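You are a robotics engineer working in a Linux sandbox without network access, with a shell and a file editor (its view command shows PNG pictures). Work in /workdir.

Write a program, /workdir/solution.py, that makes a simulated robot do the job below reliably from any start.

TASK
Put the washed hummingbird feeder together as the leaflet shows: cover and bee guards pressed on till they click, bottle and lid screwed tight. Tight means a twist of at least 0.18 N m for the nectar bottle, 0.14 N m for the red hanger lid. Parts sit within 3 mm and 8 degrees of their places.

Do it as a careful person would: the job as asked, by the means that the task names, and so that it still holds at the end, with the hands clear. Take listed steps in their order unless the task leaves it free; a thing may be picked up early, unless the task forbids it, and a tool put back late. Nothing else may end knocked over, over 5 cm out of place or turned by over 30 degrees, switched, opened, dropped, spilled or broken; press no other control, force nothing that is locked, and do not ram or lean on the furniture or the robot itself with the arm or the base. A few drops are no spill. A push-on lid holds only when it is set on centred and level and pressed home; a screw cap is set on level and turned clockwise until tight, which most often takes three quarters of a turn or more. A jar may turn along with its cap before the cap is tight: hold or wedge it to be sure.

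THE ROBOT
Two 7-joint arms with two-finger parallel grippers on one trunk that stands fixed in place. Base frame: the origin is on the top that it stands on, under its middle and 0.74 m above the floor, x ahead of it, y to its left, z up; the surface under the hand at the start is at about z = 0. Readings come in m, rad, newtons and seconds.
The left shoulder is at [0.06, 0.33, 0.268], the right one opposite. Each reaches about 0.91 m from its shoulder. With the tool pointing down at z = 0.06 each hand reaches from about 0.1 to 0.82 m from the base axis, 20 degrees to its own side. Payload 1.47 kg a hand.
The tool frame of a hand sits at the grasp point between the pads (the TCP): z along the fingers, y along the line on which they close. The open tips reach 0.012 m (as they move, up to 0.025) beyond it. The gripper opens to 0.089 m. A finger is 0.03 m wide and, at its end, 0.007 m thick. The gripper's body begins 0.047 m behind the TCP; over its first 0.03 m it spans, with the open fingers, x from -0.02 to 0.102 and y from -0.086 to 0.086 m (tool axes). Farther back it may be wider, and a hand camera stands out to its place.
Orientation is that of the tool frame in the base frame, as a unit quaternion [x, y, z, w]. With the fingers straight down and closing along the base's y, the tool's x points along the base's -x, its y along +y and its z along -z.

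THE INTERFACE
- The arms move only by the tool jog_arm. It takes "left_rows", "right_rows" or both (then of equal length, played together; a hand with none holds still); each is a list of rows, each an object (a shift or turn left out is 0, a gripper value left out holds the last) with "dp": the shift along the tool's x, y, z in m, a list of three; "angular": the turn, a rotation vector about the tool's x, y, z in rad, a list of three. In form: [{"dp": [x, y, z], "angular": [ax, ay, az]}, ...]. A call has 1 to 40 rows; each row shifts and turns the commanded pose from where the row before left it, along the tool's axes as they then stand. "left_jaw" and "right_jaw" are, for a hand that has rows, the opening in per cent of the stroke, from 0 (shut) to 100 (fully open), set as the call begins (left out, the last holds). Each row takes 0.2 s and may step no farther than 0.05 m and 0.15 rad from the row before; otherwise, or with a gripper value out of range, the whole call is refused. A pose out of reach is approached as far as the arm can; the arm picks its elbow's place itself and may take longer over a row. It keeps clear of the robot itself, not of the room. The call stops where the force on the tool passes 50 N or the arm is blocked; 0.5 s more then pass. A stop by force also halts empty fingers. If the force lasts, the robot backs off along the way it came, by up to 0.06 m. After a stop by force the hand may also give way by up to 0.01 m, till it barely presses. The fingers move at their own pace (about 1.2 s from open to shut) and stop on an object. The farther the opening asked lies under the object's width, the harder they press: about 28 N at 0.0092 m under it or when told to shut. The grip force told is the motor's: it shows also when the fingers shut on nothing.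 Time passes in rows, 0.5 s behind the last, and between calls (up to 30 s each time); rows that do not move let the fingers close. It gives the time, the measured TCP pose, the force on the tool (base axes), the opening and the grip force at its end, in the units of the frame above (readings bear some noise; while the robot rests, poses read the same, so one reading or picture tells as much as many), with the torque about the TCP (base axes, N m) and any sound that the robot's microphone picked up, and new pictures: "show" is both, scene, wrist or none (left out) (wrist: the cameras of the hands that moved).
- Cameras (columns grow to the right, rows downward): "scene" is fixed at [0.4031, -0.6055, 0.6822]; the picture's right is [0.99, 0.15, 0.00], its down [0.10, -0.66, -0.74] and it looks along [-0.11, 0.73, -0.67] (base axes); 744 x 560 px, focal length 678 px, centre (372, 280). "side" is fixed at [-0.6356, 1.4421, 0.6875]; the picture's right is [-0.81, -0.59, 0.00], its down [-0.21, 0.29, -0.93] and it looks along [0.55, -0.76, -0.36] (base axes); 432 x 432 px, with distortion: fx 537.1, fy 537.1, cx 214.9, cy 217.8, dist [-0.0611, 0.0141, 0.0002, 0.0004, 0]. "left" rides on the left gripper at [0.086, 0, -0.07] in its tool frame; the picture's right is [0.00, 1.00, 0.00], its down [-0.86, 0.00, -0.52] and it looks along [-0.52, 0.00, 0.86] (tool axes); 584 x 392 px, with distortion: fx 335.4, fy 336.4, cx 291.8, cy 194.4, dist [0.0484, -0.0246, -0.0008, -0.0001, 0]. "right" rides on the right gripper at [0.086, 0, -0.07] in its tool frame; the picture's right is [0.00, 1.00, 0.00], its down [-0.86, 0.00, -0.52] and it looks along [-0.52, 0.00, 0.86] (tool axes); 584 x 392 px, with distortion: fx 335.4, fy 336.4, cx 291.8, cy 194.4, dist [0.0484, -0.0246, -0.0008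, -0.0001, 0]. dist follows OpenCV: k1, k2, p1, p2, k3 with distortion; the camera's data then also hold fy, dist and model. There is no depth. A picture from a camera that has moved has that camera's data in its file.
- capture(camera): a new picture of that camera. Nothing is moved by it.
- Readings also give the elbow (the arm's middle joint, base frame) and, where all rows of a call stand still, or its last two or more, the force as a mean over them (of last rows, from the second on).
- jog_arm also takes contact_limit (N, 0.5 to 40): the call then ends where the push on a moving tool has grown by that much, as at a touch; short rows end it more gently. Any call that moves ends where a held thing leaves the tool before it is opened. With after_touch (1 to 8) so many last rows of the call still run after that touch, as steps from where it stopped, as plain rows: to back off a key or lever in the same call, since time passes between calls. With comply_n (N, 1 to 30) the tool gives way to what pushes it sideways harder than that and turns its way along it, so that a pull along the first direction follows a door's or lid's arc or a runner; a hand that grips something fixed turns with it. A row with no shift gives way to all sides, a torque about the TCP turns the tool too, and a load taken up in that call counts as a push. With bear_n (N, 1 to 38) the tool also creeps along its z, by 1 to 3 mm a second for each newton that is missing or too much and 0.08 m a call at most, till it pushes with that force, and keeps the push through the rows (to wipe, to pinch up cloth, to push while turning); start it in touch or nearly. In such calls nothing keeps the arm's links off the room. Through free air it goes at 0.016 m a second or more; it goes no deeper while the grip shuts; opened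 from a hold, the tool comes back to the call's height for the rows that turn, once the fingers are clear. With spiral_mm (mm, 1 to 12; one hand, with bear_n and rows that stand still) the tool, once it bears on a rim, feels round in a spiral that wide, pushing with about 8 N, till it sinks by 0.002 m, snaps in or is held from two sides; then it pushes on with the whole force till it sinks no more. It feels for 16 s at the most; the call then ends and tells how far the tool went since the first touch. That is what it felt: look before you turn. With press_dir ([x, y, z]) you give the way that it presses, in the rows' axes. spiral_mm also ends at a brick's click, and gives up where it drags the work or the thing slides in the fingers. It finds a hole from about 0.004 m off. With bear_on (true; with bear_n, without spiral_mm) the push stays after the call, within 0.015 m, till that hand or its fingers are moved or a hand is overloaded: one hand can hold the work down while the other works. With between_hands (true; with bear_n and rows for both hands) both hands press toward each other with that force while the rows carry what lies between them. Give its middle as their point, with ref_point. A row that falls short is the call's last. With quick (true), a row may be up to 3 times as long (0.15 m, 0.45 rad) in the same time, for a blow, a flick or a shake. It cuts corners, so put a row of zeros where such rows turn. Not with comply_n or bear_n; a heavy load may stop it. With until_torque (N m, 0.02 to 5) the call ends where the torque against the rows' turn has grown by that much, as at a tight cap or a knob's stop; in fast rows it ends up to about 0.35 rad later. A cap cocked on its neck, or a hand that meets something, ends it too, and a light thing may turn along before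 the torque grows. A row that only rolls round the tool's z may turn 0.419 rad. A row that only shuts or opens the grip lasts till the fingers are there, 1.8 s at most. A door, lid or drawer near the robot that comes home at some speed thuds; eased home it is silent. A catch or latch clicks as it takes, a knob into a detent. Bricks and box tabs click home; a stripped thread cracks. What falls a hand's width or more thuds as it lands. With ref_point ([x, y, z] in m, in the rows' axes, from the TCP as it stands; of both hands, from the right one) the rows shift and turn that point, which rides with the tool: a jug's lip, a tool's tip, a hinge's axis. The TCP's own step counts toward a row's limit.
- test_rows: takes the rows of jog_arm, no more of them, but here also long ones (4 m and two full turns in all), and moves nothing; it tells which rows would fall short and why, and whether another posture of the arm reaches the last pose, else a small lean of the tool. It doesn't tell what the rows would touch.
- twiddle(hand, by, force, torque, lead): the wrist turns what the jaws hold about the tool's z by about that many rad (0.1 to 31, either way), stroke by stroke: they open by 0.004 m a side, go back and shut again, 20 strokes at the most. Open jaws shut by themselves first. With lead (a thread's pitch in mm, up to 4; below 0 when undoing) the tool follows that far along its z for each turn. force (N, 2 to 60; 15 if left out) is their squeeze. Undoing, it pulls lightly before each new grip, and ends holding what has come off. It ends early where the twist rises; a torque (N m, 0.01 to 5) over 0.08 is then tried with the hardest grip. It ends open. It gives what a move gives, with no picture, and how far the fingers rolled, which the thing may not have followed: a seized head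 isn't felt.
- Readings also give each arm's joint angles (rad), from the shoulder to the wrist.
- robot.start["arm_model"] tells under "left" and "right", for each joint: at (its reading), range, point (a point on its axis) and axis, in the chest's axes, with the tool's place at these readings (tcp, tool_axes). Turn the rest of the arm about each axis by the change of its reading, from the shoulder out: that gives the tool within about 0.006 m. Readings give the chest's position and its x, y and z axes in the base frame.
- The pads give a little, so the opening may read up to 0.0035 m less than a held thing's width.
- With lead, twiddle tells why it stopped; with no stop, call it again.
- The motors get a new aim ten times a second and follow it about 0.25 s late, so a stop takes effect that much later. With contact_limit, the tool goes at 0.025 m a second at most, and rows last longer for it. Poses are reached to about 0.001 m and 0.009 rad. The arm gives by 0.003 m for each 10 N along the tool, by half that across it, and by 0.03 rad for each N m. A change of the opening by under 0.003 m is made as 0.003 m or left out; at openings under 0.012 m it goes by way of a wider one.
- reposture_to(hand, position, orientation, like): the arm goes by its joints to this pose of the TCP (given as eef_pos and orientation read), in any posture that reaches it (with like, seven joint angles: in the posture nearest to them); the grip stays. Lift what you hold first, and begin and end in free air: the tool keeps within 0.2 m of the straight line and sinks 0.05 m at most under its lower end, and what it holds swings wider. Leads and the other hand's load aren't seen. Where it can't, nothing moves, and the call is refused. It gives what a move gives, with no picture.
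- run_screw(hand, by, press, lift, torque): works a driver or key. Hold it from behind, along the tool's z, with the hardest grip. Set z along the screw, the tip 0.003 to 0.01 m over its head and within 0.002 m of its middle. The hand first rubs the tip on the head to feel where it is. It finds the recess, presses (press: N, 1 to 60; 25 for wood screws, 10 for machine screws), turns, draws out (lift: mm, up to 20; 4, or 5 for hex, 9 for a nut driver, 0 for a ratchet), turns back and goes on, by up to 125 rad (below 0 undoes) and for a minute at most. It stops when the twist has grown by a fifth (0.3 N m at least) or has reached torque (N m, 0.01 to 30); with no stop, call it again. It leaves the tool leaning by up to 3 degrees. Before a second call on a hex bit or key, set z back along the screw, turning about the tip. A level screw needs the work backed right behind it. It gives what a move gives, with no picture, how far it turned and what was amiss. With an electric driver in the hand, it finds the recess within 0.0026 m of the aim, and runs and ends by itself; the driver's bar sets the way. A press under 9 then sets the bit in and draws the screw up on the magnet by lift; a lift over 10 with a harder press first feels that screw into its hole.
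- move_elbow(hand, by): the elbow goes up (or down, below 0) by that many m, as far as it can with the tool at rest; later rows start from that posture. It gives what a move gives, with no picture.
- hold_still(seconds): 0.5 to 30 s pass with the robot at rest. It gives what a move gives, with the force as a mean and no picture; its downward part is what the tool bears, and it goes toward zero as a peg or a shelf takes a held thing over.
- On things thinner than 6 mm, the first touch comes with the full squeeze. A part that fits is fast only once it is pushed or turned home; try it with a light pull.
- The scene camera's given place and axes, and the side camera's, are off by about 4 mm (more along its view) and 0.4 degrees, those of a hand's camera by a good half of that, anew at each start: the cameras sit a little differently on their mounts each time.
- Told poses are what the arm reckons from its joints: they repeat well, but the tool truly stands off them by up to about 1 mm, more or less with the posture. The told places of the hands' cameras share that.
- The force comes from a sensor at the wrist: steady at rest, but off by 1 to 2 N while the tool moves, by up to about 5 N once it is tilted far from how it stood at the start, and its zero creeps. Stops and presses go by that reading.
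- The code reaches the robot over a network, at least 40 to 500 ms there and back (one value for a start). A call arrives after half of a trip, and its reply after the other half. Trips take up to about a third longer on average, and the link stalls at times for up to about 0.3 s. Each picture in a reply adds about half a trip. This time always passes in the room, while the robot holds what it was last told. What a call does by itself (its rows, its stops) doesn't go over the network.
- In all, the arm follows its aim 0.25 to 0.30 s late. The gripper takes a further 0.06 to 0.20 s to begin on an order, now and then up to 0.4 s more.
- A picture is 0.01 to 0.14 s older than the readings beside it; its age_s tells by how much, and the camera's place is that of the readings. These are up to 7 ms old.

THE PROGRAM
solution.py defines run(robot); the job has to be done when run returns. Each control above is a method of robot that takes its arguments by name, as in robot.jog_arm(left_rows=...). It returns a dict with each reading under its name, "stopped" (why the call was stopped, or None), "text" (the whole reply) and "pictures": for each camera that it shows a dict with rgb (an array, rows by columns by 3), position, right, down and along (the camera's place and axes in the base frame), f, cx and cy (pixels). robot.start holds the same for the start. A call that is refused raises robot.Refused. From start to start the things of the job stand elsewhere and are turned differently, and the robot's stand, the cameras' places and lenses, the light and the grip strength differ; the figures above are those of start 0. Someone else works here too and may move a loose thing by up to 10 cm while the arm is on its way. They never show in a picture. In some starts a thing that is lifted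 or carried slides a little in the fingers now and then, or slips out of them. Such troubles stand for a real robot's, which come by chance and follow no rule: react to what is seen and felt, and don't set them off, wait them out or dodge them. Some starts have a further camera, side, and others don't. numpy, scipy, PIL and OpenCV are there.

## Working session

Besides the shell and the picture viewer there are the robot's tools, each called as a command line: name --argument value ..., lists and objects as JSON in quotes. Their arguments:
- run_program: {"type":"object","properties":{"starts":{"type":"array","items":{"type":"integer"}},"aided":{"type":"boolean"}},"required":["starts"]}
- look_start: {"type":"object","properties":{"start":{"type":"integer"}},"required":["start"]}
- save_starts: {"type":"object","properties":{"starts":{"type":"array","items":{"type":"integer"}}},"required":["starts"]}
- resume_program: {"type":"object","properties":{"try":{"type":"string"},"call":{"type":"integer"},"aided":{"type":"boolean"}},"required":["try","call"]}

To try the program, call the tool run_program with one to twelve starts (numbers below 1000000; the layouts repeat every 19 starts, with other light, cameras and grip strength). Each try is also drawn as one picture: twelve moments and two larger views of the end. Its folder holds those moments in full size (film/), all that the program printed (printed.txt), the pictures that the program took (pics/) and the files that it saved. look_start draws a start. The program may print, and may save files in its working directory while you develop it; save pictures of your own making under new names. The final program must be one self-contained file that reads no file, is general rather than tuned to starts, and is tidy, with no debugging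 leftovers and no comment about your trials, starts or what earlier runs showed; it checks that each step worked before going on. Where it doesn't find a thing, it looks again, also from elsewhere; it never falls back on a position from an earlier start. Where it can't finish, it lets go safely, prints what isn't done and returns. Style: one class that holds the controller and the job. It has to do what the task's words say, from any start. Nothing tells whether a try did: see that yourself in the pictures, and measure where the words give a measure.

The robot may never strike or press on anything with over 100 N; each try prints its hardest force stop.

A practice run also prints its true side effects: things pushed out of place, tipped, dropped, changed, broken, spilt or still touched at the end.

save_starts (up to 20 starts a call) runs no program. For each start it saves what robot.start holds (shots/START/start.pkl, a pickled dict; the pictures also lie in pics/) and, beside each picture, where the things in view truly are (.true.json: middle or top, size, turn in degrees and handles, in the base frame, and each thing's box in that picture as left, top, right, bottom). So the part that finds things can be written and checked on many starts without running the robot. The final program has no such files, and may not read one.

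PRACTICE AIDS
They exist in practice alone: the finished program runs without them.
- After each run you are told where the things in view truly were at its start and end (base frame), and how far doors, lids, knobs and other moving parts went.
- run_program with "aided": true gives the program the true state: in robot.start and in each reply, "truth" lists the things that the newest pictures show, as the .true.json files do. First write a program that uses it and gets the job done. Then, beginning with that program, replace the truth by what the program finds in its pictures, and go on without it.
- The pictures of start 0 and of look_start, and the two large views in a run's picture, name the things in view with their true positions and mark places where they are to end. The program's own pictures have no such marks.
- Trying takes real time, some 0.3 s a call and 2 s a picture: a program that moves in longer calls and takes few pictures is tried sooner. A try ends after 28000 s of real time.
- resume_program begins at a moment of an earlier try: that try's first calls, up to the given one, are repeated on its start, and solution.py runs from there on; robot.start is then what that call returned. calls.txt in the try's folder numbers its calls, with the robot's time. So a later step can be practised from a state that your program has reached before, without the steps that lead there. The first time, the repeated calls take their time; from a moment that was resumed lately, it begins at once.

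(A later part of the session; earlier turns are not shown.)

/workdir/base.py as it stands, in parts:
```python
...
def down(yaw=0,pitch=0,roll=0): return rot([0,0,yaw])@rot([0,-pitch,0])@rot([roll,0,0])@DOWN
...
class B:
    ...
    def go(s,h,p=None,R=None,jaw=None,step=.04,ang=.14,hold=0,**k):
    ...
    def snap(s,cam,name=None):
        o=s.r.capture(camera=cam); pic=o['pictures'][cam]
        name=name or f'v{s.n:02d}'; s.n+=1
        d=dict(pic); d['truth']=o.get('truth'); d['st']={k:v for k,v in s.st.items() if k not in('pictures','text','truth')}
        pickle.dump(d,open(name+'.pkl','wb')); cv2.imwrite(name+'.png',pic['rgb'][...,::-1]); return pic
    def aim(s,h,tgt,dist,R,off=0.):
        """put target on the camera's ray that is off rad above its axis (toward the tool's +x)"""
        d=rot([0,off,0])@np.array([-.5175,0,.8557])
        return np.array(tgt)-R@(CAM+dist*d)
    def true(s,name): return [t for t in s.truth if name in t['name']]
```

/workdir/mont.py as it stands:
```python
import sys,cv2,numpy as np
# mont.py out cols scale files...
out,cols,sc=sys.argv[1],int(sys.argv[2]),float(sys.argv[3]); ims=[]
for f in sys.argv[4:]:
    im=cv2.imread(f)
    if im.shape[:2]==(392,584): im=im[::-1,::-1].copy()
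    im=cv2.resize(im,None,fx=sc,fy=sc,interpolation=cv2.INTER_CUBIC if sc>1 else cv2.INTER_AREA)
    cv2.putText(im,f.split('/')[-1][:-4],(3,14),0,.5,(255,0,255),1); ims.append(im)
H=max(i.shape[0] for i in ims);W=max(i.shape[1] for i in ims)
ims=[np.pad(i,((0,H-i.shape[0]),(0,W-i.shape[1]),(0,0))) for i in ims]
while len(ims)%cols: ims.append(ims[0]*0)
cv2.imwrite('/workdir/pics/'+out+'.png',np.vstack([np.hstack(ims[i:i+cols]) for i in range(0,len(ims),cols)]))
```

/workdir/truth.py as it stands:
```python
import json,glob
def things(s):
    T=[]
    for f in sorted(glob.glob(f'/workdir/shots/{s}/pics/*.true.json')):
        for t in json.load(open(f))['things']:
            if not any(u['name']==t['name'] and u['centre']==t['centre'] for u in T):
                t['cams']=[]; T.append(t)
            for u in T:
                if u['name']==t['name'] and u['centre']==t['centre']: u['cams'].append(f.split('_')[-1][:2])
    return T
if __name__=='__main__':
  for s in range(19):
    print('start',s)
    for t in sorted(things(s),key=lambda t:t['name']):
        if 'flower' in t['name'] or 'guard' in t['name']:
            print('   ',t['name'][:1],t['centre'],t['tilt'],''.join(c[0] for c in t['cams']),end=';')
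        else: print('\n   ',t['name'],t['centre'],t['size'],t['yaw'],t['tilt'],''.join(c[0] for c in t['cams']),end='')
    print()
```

View /workdir/pics/a.png

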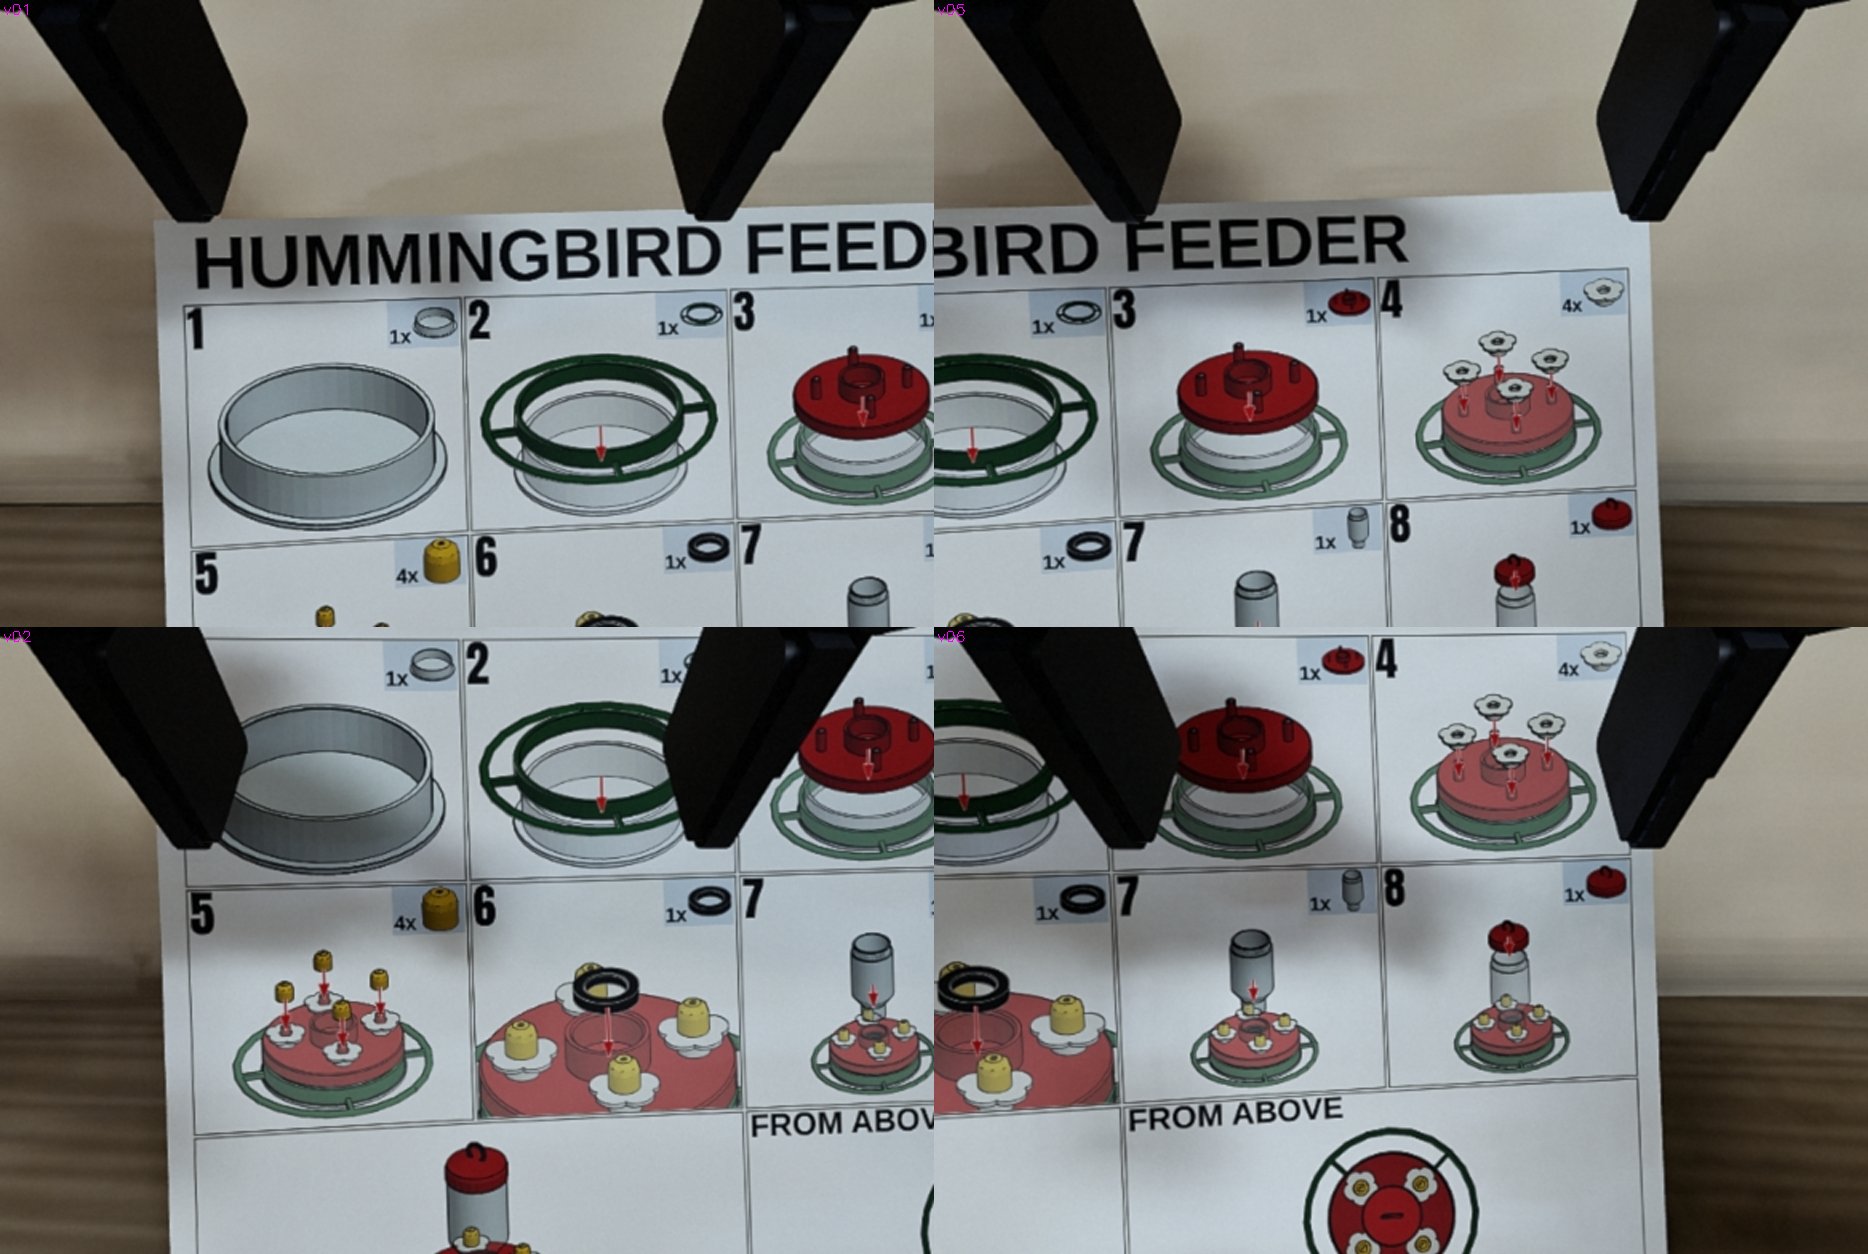

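```bash
cd /workdir
cat > e2.py <<'E'
def run(robot):
    b=B(robot); b.truth=robot.start['truth']
    def views(h,name,c,d,yaw=0,low=.17):
        R=down(yaw,np.radians(-20))
        b.go(h,b.aim(h,c,d,R,.195),R); b.snap(h,name+'_top')
        R=down(yaw,np.radians(15))
        b.go(h,b.aim(h,c,d,R,.1)+[0,0,.0],R); b.snap(h,name+'_mid')
        R=down(yaw,np.radians(50))
        p=b.aim(h,c,low,R,.1); print(p); p[2]=max(p[2],.075)
        b.go(h,p+[0,0,.04],R); b.go(h,p,R); b.snap(h,name+'_low')
        b.go(h,p+[0,0,.1],down(yaw))
    b.go('left',[.35,.4,.3])
    views('right','cover',b.true('cover')[0]['centre'],.17,np.radians(90))
    views('right','lid',b.true('lid')[0]['centre'],.135,np.radians(45))
    views('right','bottle',b.true('bottle')[0]['centre'],.17,np.radians(-18))
    views('right','seal',b.true('seal')[0]['centre'],.125,np.radians(90))
    b.go('right',[.35,-.35,.3],down())
    views('left','basin',b.true('basin')[0]['centre'],.17,np.radians(-10))
    views('left','flower',[.519,.517,.006],.125,np.radians(30))
    views('left','guard',[.418,.428,.007],.125,np.radians(30))
    views('left','perch',b.true('perch')[0]['centre'],.22,np.radians(70),.2)
E
cat base.py e2.py > solution.py
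```

```text
(no output)
```

run_program --starts '[3]' --aided true

```text
start 3: the program ran to its end; ended at 82 s after 66 calls; force stops 0; side effects: none; picture: runs/003_start3/film.png
truly, at the start (base frame, m): nectar basin middle [0.431, 0.287, 0.015], turned 86.0 degrees; green perch ring middle [0.27, 0.513, 0.006], turned 36.0 degrees; white feeder flower middle [0.519, 0.517, 0.006], turned 127.0 degrees; white feeder flower middle [0.48, 0.172, 0.006], turned -147.0 degrees; white feeder flower middle [0.451, 0.582, 0.006], turned -87.0 degrees; white feeder flower middle [0.319, 0.258, 0.006], turned 36.0 degrees; black seal ring middle [0.181, -0.021, 0.003], turned 117.0 degrees; red basin cover middle [0.34, 0.058, 0.016], turned -169.0 degrees; yellow bee guard middle [0.573, 0.359, 0.007], turned -121.0 degrees; yellow bee guard middle [0.418, 0.428, 0.007], turned 22.0 degrees; yellow bee guard middle [0.229, 0.174, 0.007], turned 148.0 degrees; yellow bee guard middle [0.187, -0.165, 0.007], turned -117.0 degrees; nectar bottle middle [0.522, 0.018, 0.028], turned -108.0 degrees; red hanger lid middle [0.358, -0.137, 0.018], turned -118.0 degrees; leaflet middle [0.723, 0.318, 0.133], turned -88.0 degrees
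truly, at the end (base frame, m): nectar basin middle [0.431, 0.287, 0.015], turned 86.0 degrees; green perch ring middle [0.27, 0.513, 0.006], turned 36.0 degrees; white feeder flower middle [0.519, 0.517, 0.006], turned 127.0 degrees; white feeder flower middle [0.48, 0.172, 0.006], turned -147.0 degrees; white feeder flower middle [0.451, 0.582, 0.006], turned -87.0 degrees; white feeder flower middle [0.319, 0.258, 0.006], turned 36.0 degrees; black seal ring middle [0.181, -0.021, 0.003], turned 117.0 degrees; red basin cover middle [0.35, 0.149, 0.016], turned -169.0 degrees; yellow bee guard middle [0.573, 0.359, 0.007], turned -121.0 degrees; yellow bee guard middle [0.418, 0.428, 0.007], turned 22.0 degrees; yellow bee guard middle [0.229, 0.174, 0.007], turned 148.0 degrees; yellow bee guard middle [0.187, -0.165, 0.007], turned -117.0 degrees; nectar bottle middle [0.522, 0.018, 0.028], turned -108.0 degrees; red hanger lid middle [0.358, -0.137, 0.018], turned -118.0 degrees
-0.1] T[-0.08, 0.07, 0.0] gap 0.0889 g0.0  ["left joints allow a turn about the tool's z of: [4.014, -2.793]"]
t64 l [0.4672 0.4566 0.036 ] err [-0.1  0.2 -0.8] [-0.2  0.5  0. ] F[0.4, 0.3, 0.0] T[-0.04, 0.08, 0.0] gap 0.0889 g0.0  ["left joints allow a turn about the tool's z of: [4.014, -2.793]"]
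t66 l [0.4352 0.4384 0.0569] err [-0.2  0.3  0.1] [ 0.2 -0.2  0.1] F[0.4, 0.3, 0.1] T[-0.05, 0.06, -0.01] gap 0.0889 g0.0  ["left joints allow a turn about the tool's z of: [4.538, -2.443]"]
[0.36981786 0.40018203 0.07063766]
t68 l [0.3764 0.4037 0.1096] err [ 6.6  3.5 -5.4] [-1.8  3.  -0.2] F[0.6, 0.2, 0.3] T[0.0, 0.06, 0.01] gap 0.0889 g0.0  ["left hand out of reach, approached as far as the arm can: row 5 (row 5: the arm would meet the robot's body; short by 0.01 m and 0.052 rad)", "left joints allow a turn about the tool's z of: [0.0, -0.524]"]
t69 l [0.3722 0.4016 0.086 ] err [ 2.4  1.4 11. ] [-0.5  0.9 -0.2] F[0.5, 0.1, 0.4] T[0.0, 0.07, 0.03] gap 0.0889 g0.1  ["left hand out of reach, approached as far as the arm can: row 1 (row 1: the arm would meet the robot's body; short by 0.012 m and 0.017 rad)", "left joints allow a turn about the tool's z of: [0.0, -0.349]"]
t72 l [0.3698 0.4001 0.1748] err [-0.  -0.1 -0.2] [-0.4  0.   0. ] F[0.4, 0.4, 0.1] T[-0.05, 0.07, 0.0] gap 0.0889 g0.1  ["left joints allow a turn about the tool's z of: [4.538, -2.618]"]
t74 l [0.2901 0.5663 0.1321] err [ 0.6 -0.2  1.3] [ 0.3 -0.1 -0. ] F[0.4, 0.3, 0.0] T[-0.03, 0.09, -0.01] gap 0.0889 g0.1  ["left joints allow a turn about the tool's z of: [4.363, -2.443]"]
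t77 l [0.2551 0.4743 0.1281] err [-0.7  0.3  0. ] [-0.3  0.2  0.3] F[0.6, 0.5, 0.1] T[-0.06, 0.07, 0.0] gap 0.0889 g0.1  ["left joints allow a turn about the tool's z of: [5.236, -2.094]"]
[0.2410404  0.43343415 0.0771823 ]
t79 l [0.2417 0.4357 0.1179] err [0.7 2.3 0.7] [-1.3  0.3 -0.5] F[0.7, 0.5, 0.3] T[-0.04, 0.05, 0.04] gap 0.0889 g0.1  ["left joints allow a turn about the tool's z of: [0.524, 0.0]"]
t80 l [0.2418 0.4361 0.1173] err [ 0.8  2.7 40.1] [-1.5  0.3 -0.4] F[0.5, 0.6, 0.2] T[-0.04, 0.02, 0.02] gap 0.0889 g0.0  ['left hand out of reach, approached as far as the arm can: row 1 (row 1: joint 7 at its end (1 is at the shoulder); short by 0.02 m and 0.017 rad)', "left joints allow a turn about the tool's z of: [0.524, 0.0]"]
t82 l [0.2401 0.434  0.1772] err [-0.9  0.6  0. ] [-0.1 -0.3 -0.4] F[0.5, 0.7, -0.1] T[-0.1, 0.06, -0.01] gap 0.0889 g0.1  ["left joints allow a turn about the tool's z of: [5.236, -2.094]"]
```

```bash
cd /workdir; d=runs/003_start3; python3 mont.py a 3 1.2 $d/{cover,lid,bottle,basin}_{top,mid,low}.png; python3 mont.py b 3 1.2 $d/{seal,flower,guard,perch}_{top,mid,low}.png; grep -n "reach" $d/printed.txt | cut -c1-20,120-330
```

```text
5:t8 r [0.343  0.024 g0.0  ['right hand out of reach, approached as far as the arm can: row 3 (row 3: joint 7 at its end (1 is at the shoulder); short by 0.005 m and 0.07 rad)', "right joints allow a turn about the tool's z of: [6.
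6:t8 r [0.3428 0.023g0.1  ['right hand out of reach, approached as far as the arm can: row 1 (row 1: joint 7 at its end (1 is at the shoulder); short by 0.01 m and 0.087 rad)', "right joints allow a turn about the tool's z of: [6.1
11:t17 r [ 0.3307 -00889 g0.0  ['right hand out of reach, approached as far as the arm can: row 4 (row 4: joint 1, 3, 4 at its end (1 is at the shoulder); short by 0.003 m and 0.017 rad)', "right joints allow a turn about the tool'
12:t18 r [ 0.3313 -0.0889 g0.0  ['right hand out of reach, approached as far as the arm can: row 1 (row 1: joint 1, 3, 4 at its end (1 is at the shoulder); short by 0.017 m and 0.07 rad)', "right joints allow a turn about the tool'
13:t20 r [ 0.321  -0g0.0  ['right hand out of reach, approached as far as the arm can: row 6 (row 6: joint 3, 5 at its end (1 is at the shoulder); short by 0.007 m and 0.087 rad)', "right joints allow a turn about the tool's z of: 
14:t22 r [ 0.5083 -0.0889 g0.1  ['right hand out of reach, approached as far as the arm can: row 7 (row 7: joint 6 at its end (1 is at the shoulder); short by 0.014 m and 0.052 rad)', "right joints allow a turn about the tool's z o
23:t37 r [ 0.1808 -0.0889 g0.2  ['right hand out of reach, approached as far as the arm can: row 5 (row 5: joint 3, 4, 7 at its end (1 is at the shoulder); short by 0.009 m and 0.07 rad)', "right joints allow a turn about the tool'
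24:t38 r [ 0.1814 -0.0889 g0.1  ['right hand out of reach, approached as far as the arm can: row 1 (row 1: joint 3, 4, 7 at its end (1 is at the shoulder); short by 0.036 m and 0.07 rad)', "right joints allow a turn about the tool'
25:t40 r [ 0.1818 -0 g0.0  ['right hand out of reach, approached as far as the arm can: row 6 (row 6: joint 3, 5 at its end (1 is at the shoulder); short by 0.006 m and 0.087 rad)', "right joints allow a turn about the tool's z of:
26:t42 r [ 0.2482 -00.0889 g0.0  ['right hand out of reach, approached as far as the arm can: row 5 (row 5: joint 3, 5 at its end (1 is at the shoulder); short by 0.01 m and 0.07 rad)', "right joints allow a turn about the tool's z
30:t50 l [0.3786 0.20  ["left hand out of reach, approached as far as the arm can: row 5 (row 5: the arm would meet the robot's body; short by 0.003 m and 0.035 rad)", "left joints allow a turn about the tool's z of: [0.0, -3.142]"
33:t56 l [0.5359 0.59 g0.0  ['left hand out of reach, approached as far as the arm can: row 8 (row 8: joint 6 at its end (1 is at the shoulder); short by 0.02 m and 0.052 rad)', "left joints allow a turn about the tool's z of: [3.3
42:t68 l [0.3764 0.4.0  ["left hand out of reach, approached as far as the arm can: row 5 (row 5: the arm would meet the robot's body; short by 0.01 m and 0.052 rad)", "left joints allow a turn about the tool's z of: [0.0, -0.524]"
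43:t69 l [0.3722 0.4.1  ["left hand out of reach, approached as far as the arm can: row 1 (row 1: the arm would meet the robot's body; short by 0.012 m and 0.017 rad)", "left joints allow a turn about the tool's z of: [0.0, -0.349]
49:t80 l [0.2418 0.4g0.0  ['left hand out of reach, approached as far as the arm can: row 1 (row 1: joint 7 at its end (1 is at the shoulder); short by 0.02 m and 0.017 rad)', "left joints allow a turn about the tool's z of: [0.524
```

View /workdir/pics/a.png

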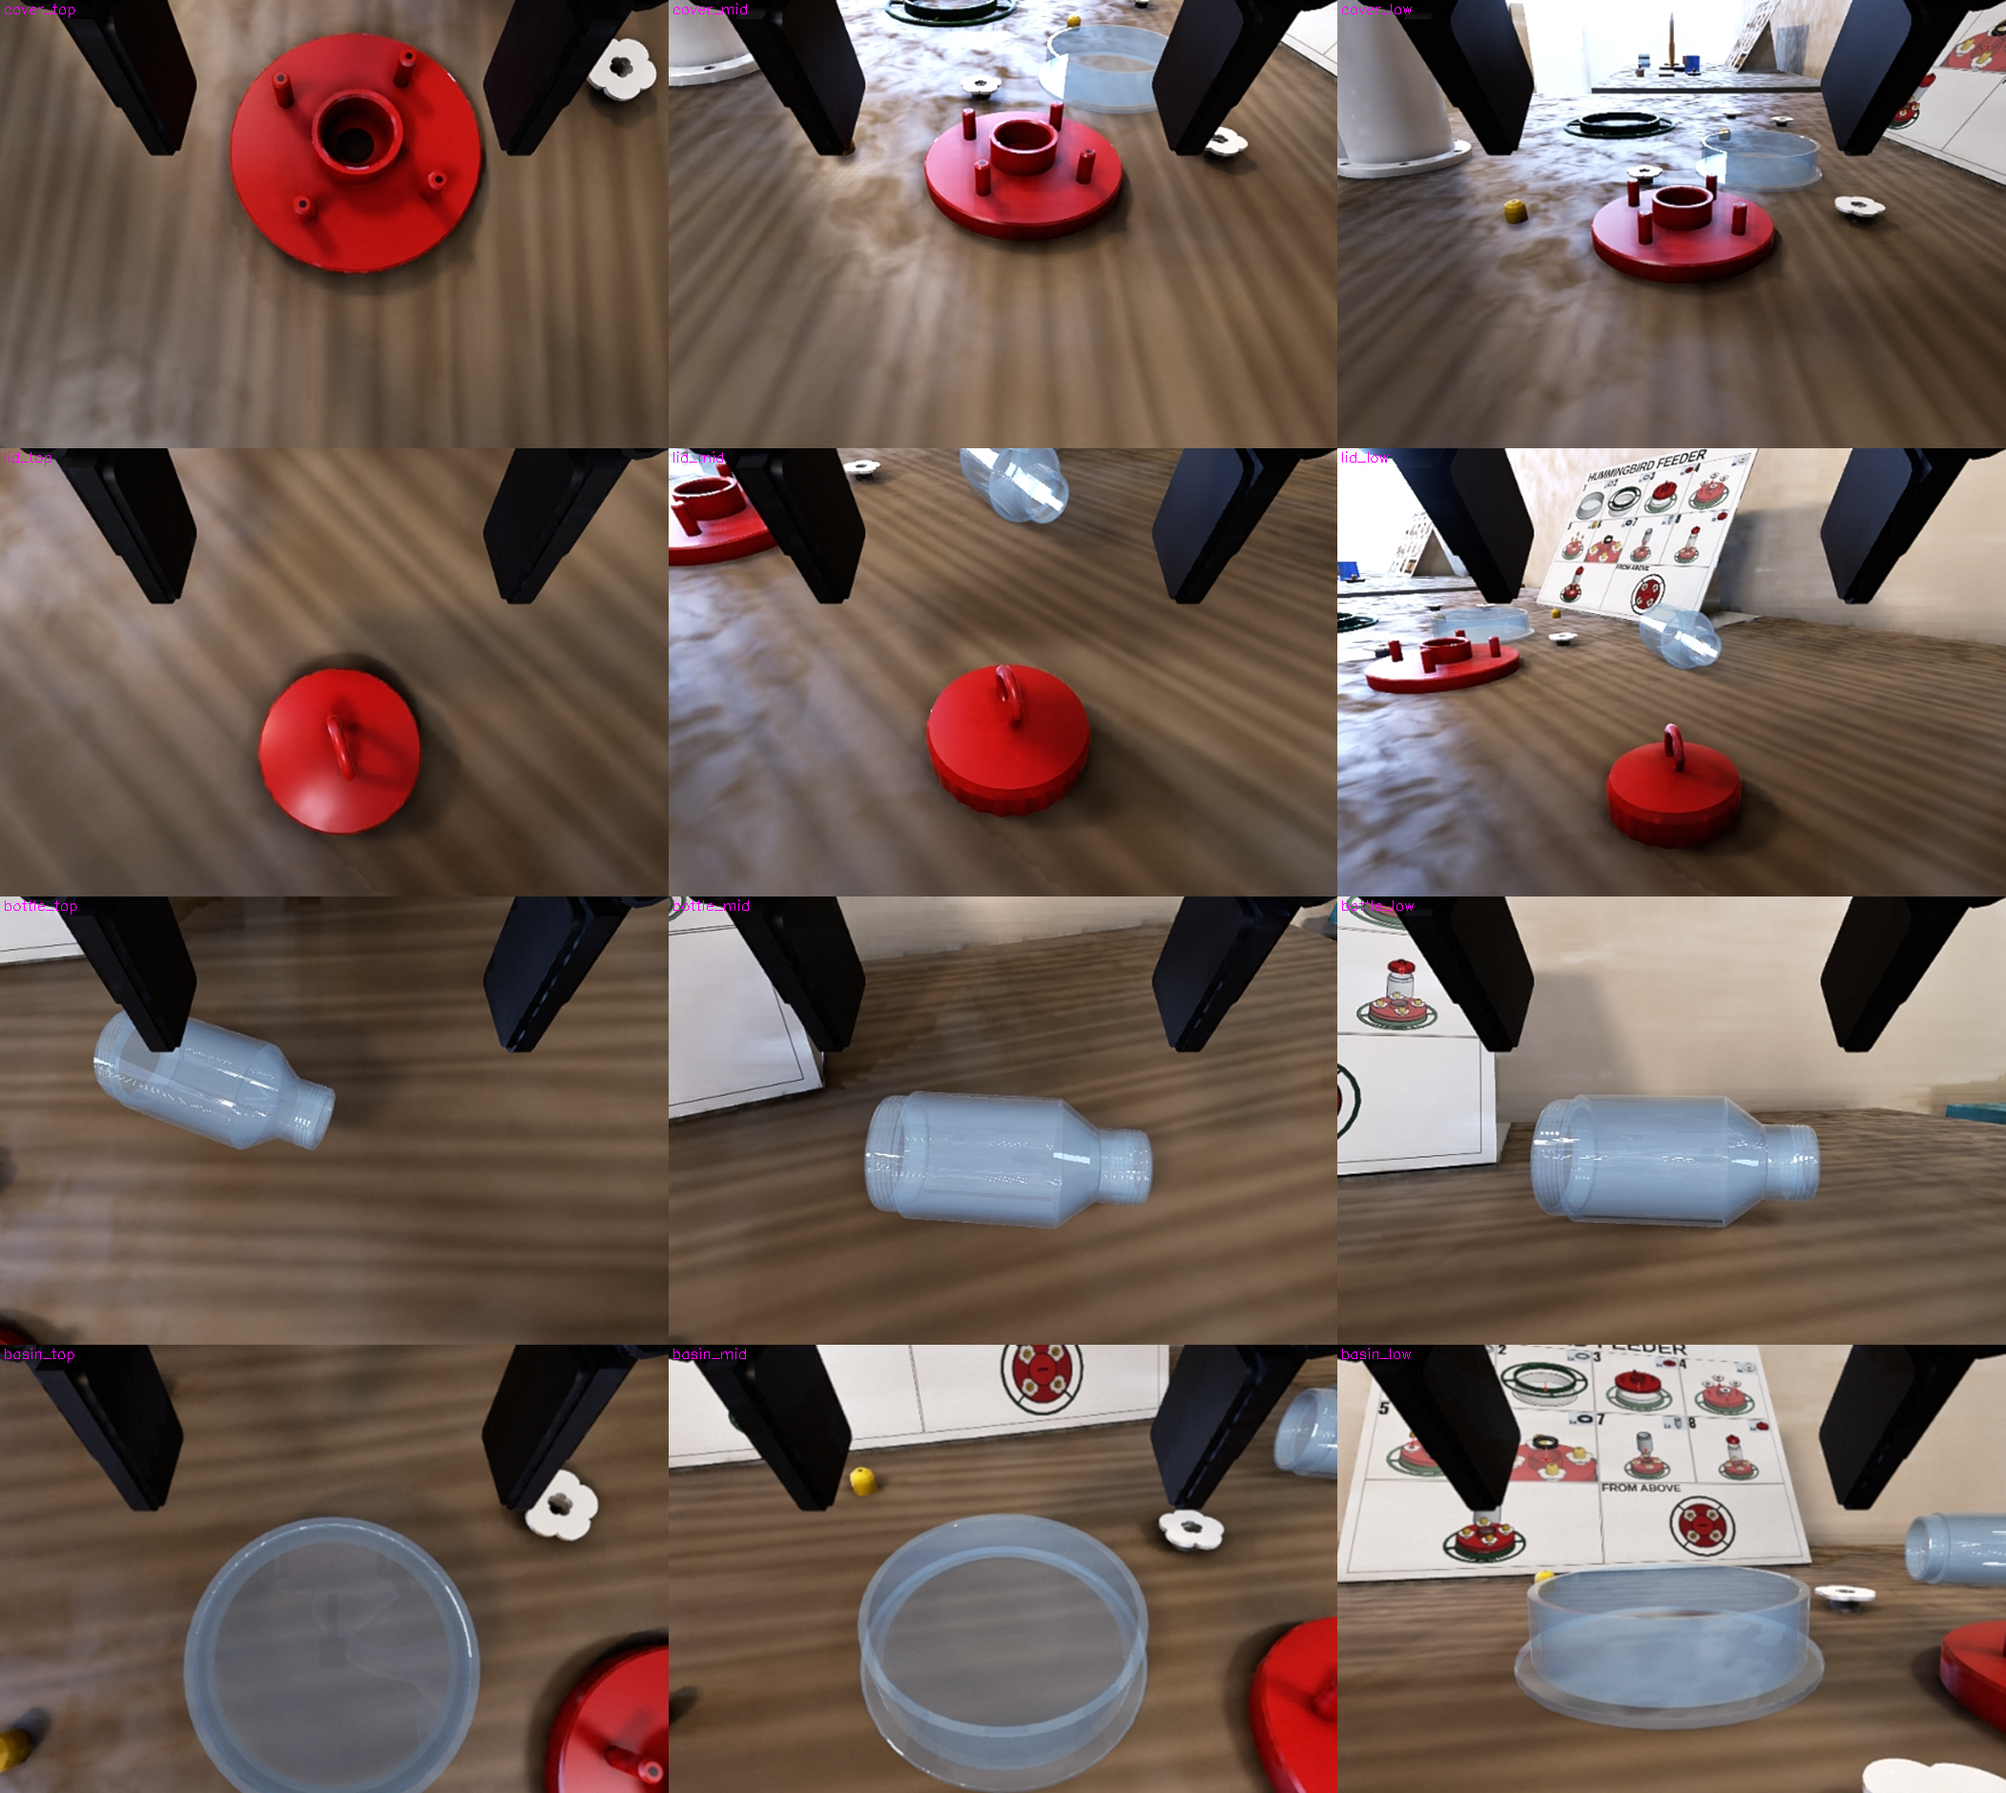

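View /workdir/pics/b.png

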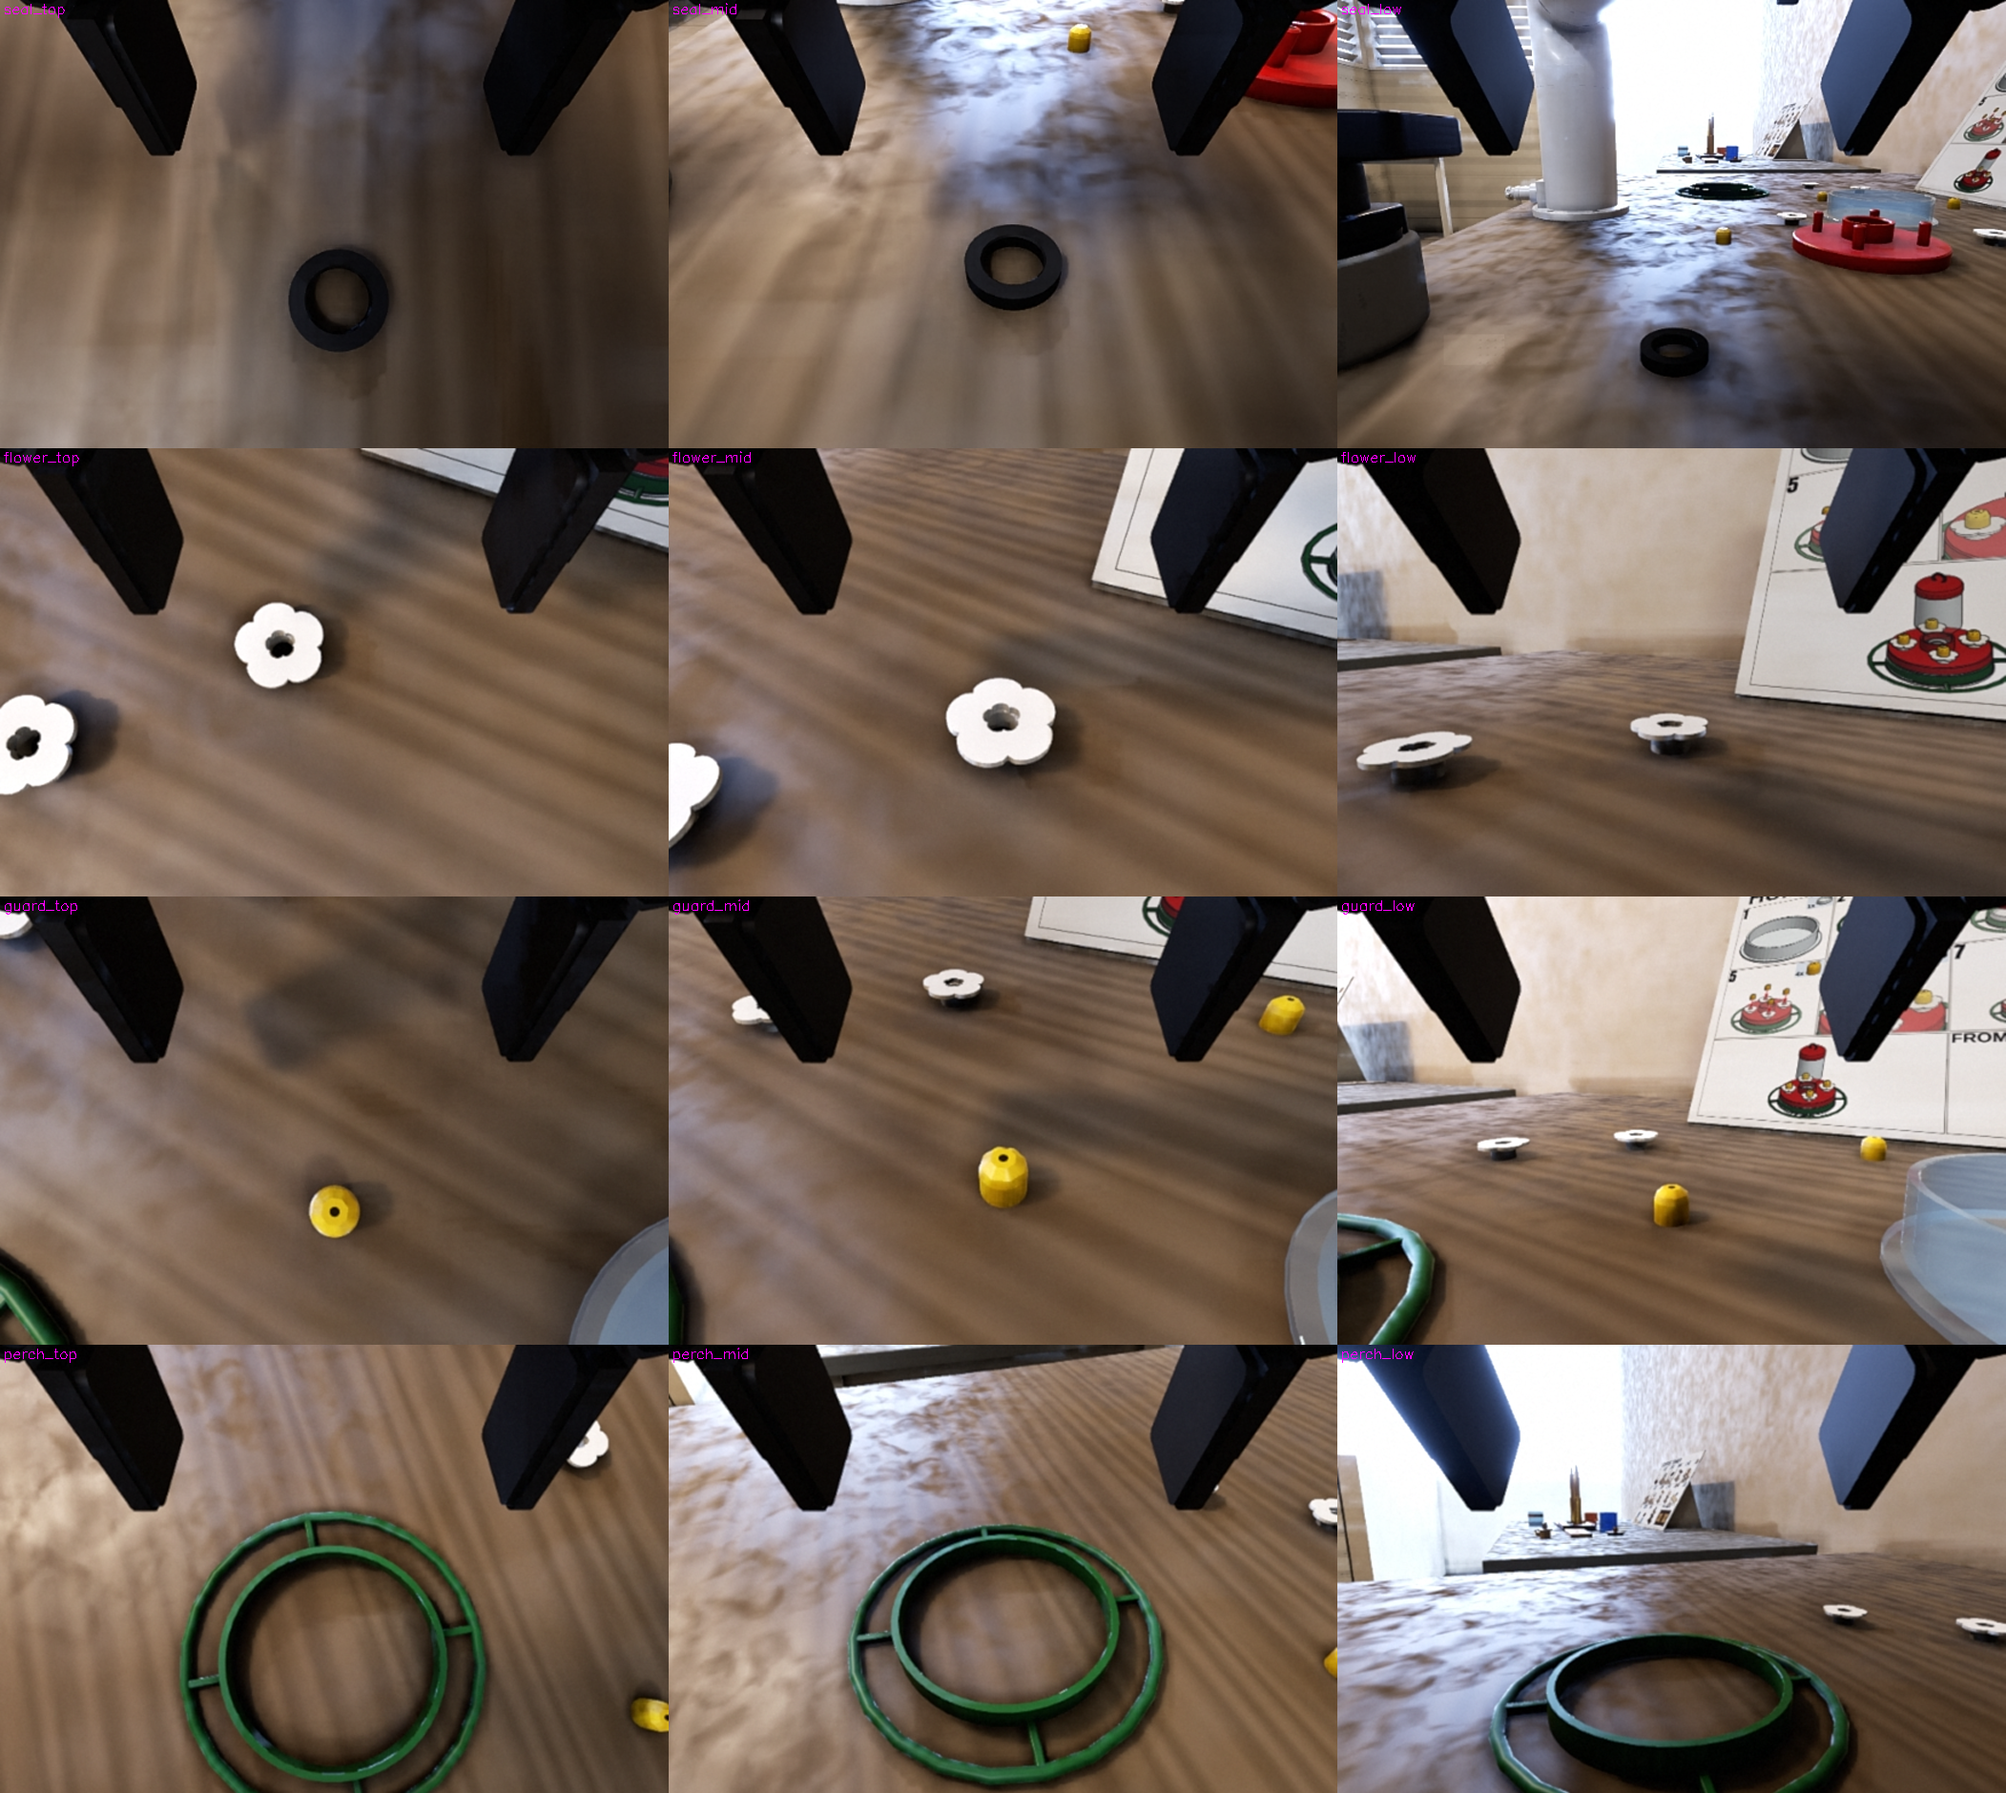

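```bash
cd /workdir; cat > cam.py <<'E'
import numpy as np, cv2, pickle
from scipy.spatial.transform import Rotation as Rot
from scipy.ndimage import map_coordinates
from scipy.optimize import least_squares
def rot(v): return Rot.from_rotvec(np.asarray(v,float)).as_matrix()
class Cam:
    def __init__(s,d,cal=np.zeros(6)):
        if isinstance(d,str): d=pickle.load(open(d,'rb'))
        s.d=d; s.rgb=d['rgb']; s.R0=np.array([d['right'],d['down'],d['along']]).T; s.p0=np.array(d['position'])
        s.f=np.array([d['f'],d.get('fy',d['f'])]); s.c=np.array([d['cx'],d['cy']]); s.k=np.array(d.get('dist',np.zeros(5)),float); s.set(cal)
    def set(s,cal): s.p=s.p0+s.R0@cal[:3]; s.R=s.R0@rot(cal[3:]); return s
    def proj(s,P):
        q=(np.asarray(P)-s.p)@s.R; x,y=q[...,0]/q[...,2],q[...,1]/q[...,2]; r=x*x+y*y; k1,k2,p1,p2,k3=s.k
        g=1+r*(k1+r*(k2+r*k3))
        return np.stack([x*g+2*p1*x*y+p2*(r+2*x*x),y*g+p1*(r+2*y*y)+2*p2*x*y],-1)*s.f+s.c
    def ray(s,uv):
        K=np.array([[s.f[0],0,s.c[0]],[0,s.f[1],s.c[1]],[0,0,1]])
        n=cv2.undistortPoints(np.asarray(uv,float).reshape(-1,1,2),K,s.k)[:,0]
        return np.c_[n,np.ones(len(n))]@s.R.T
    def onz(s,uv,z):
        r=s.ray(uv); return s.p+r*((z-s.p[2])/r[:,2])[:,None]
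def circ(c,r,z,n=90,a0=0):
    a=np.linspace(0,2*np.pi,n,endpoint=False)+a0; return np.c_[c[0]+r*np.cos(a),c[1]+r*np.sin(a),np.full(n,z)]
def crop(cam,c,half,size=640,curves=(),gamma=1):
    u=cam.proj(np.array(c)); S=size/(2*half)
    M=np.array([[-S,0,S*u[0]+size/2],[0,-S,S*u[1]+size/2]])
    im=cv2.warpAffine(cam.rgb[...,::-1],M,(size,size),flags=cv2.INTER_CUBIC)
    im=(255*(im/255.)**gamma).astype(np.uint8)
    for i,P in enumerate(curves):
        q=cam.proj(P)@M[:,:2].T+M[:,2]
        for p in q: cv2.circle(im,(int(round(p[0]*16)),int(round(p[1]*16))),14,[(0,255,0),(255,255,0),(255,0,255),(0,255,255),(255,128,0)][i%5],-1,cv2.LINE_AA,4)
    return im
E
python3 - <<'E'
from cam import *
d='runs/003_start3/'
rows=[]
rows.append([crop(Cam(d+f'cover_{v}.pkl'),[.35,.149,.02],h,gamma=.6) for v,h in(('top',115),('mid',95),('low',90))])
rows.append([crop(Cam(d+f'flower_{v}.pkl'),[.519,.517,.008],h,gamma=.8) for v,h in(('top',55),('mid',60),('low',50))])
rows.append([crop(Cam(d+f'guard_{v}.pkl'),[.418,.428,.008],h,gamma=1) for v,h in(('top',40),('mid',40),('low',30))])
cv2.imwrite('pics/a.png',np.vstack([np.hstack(r) for r in rows]))
E
```

```text
(no output)
```

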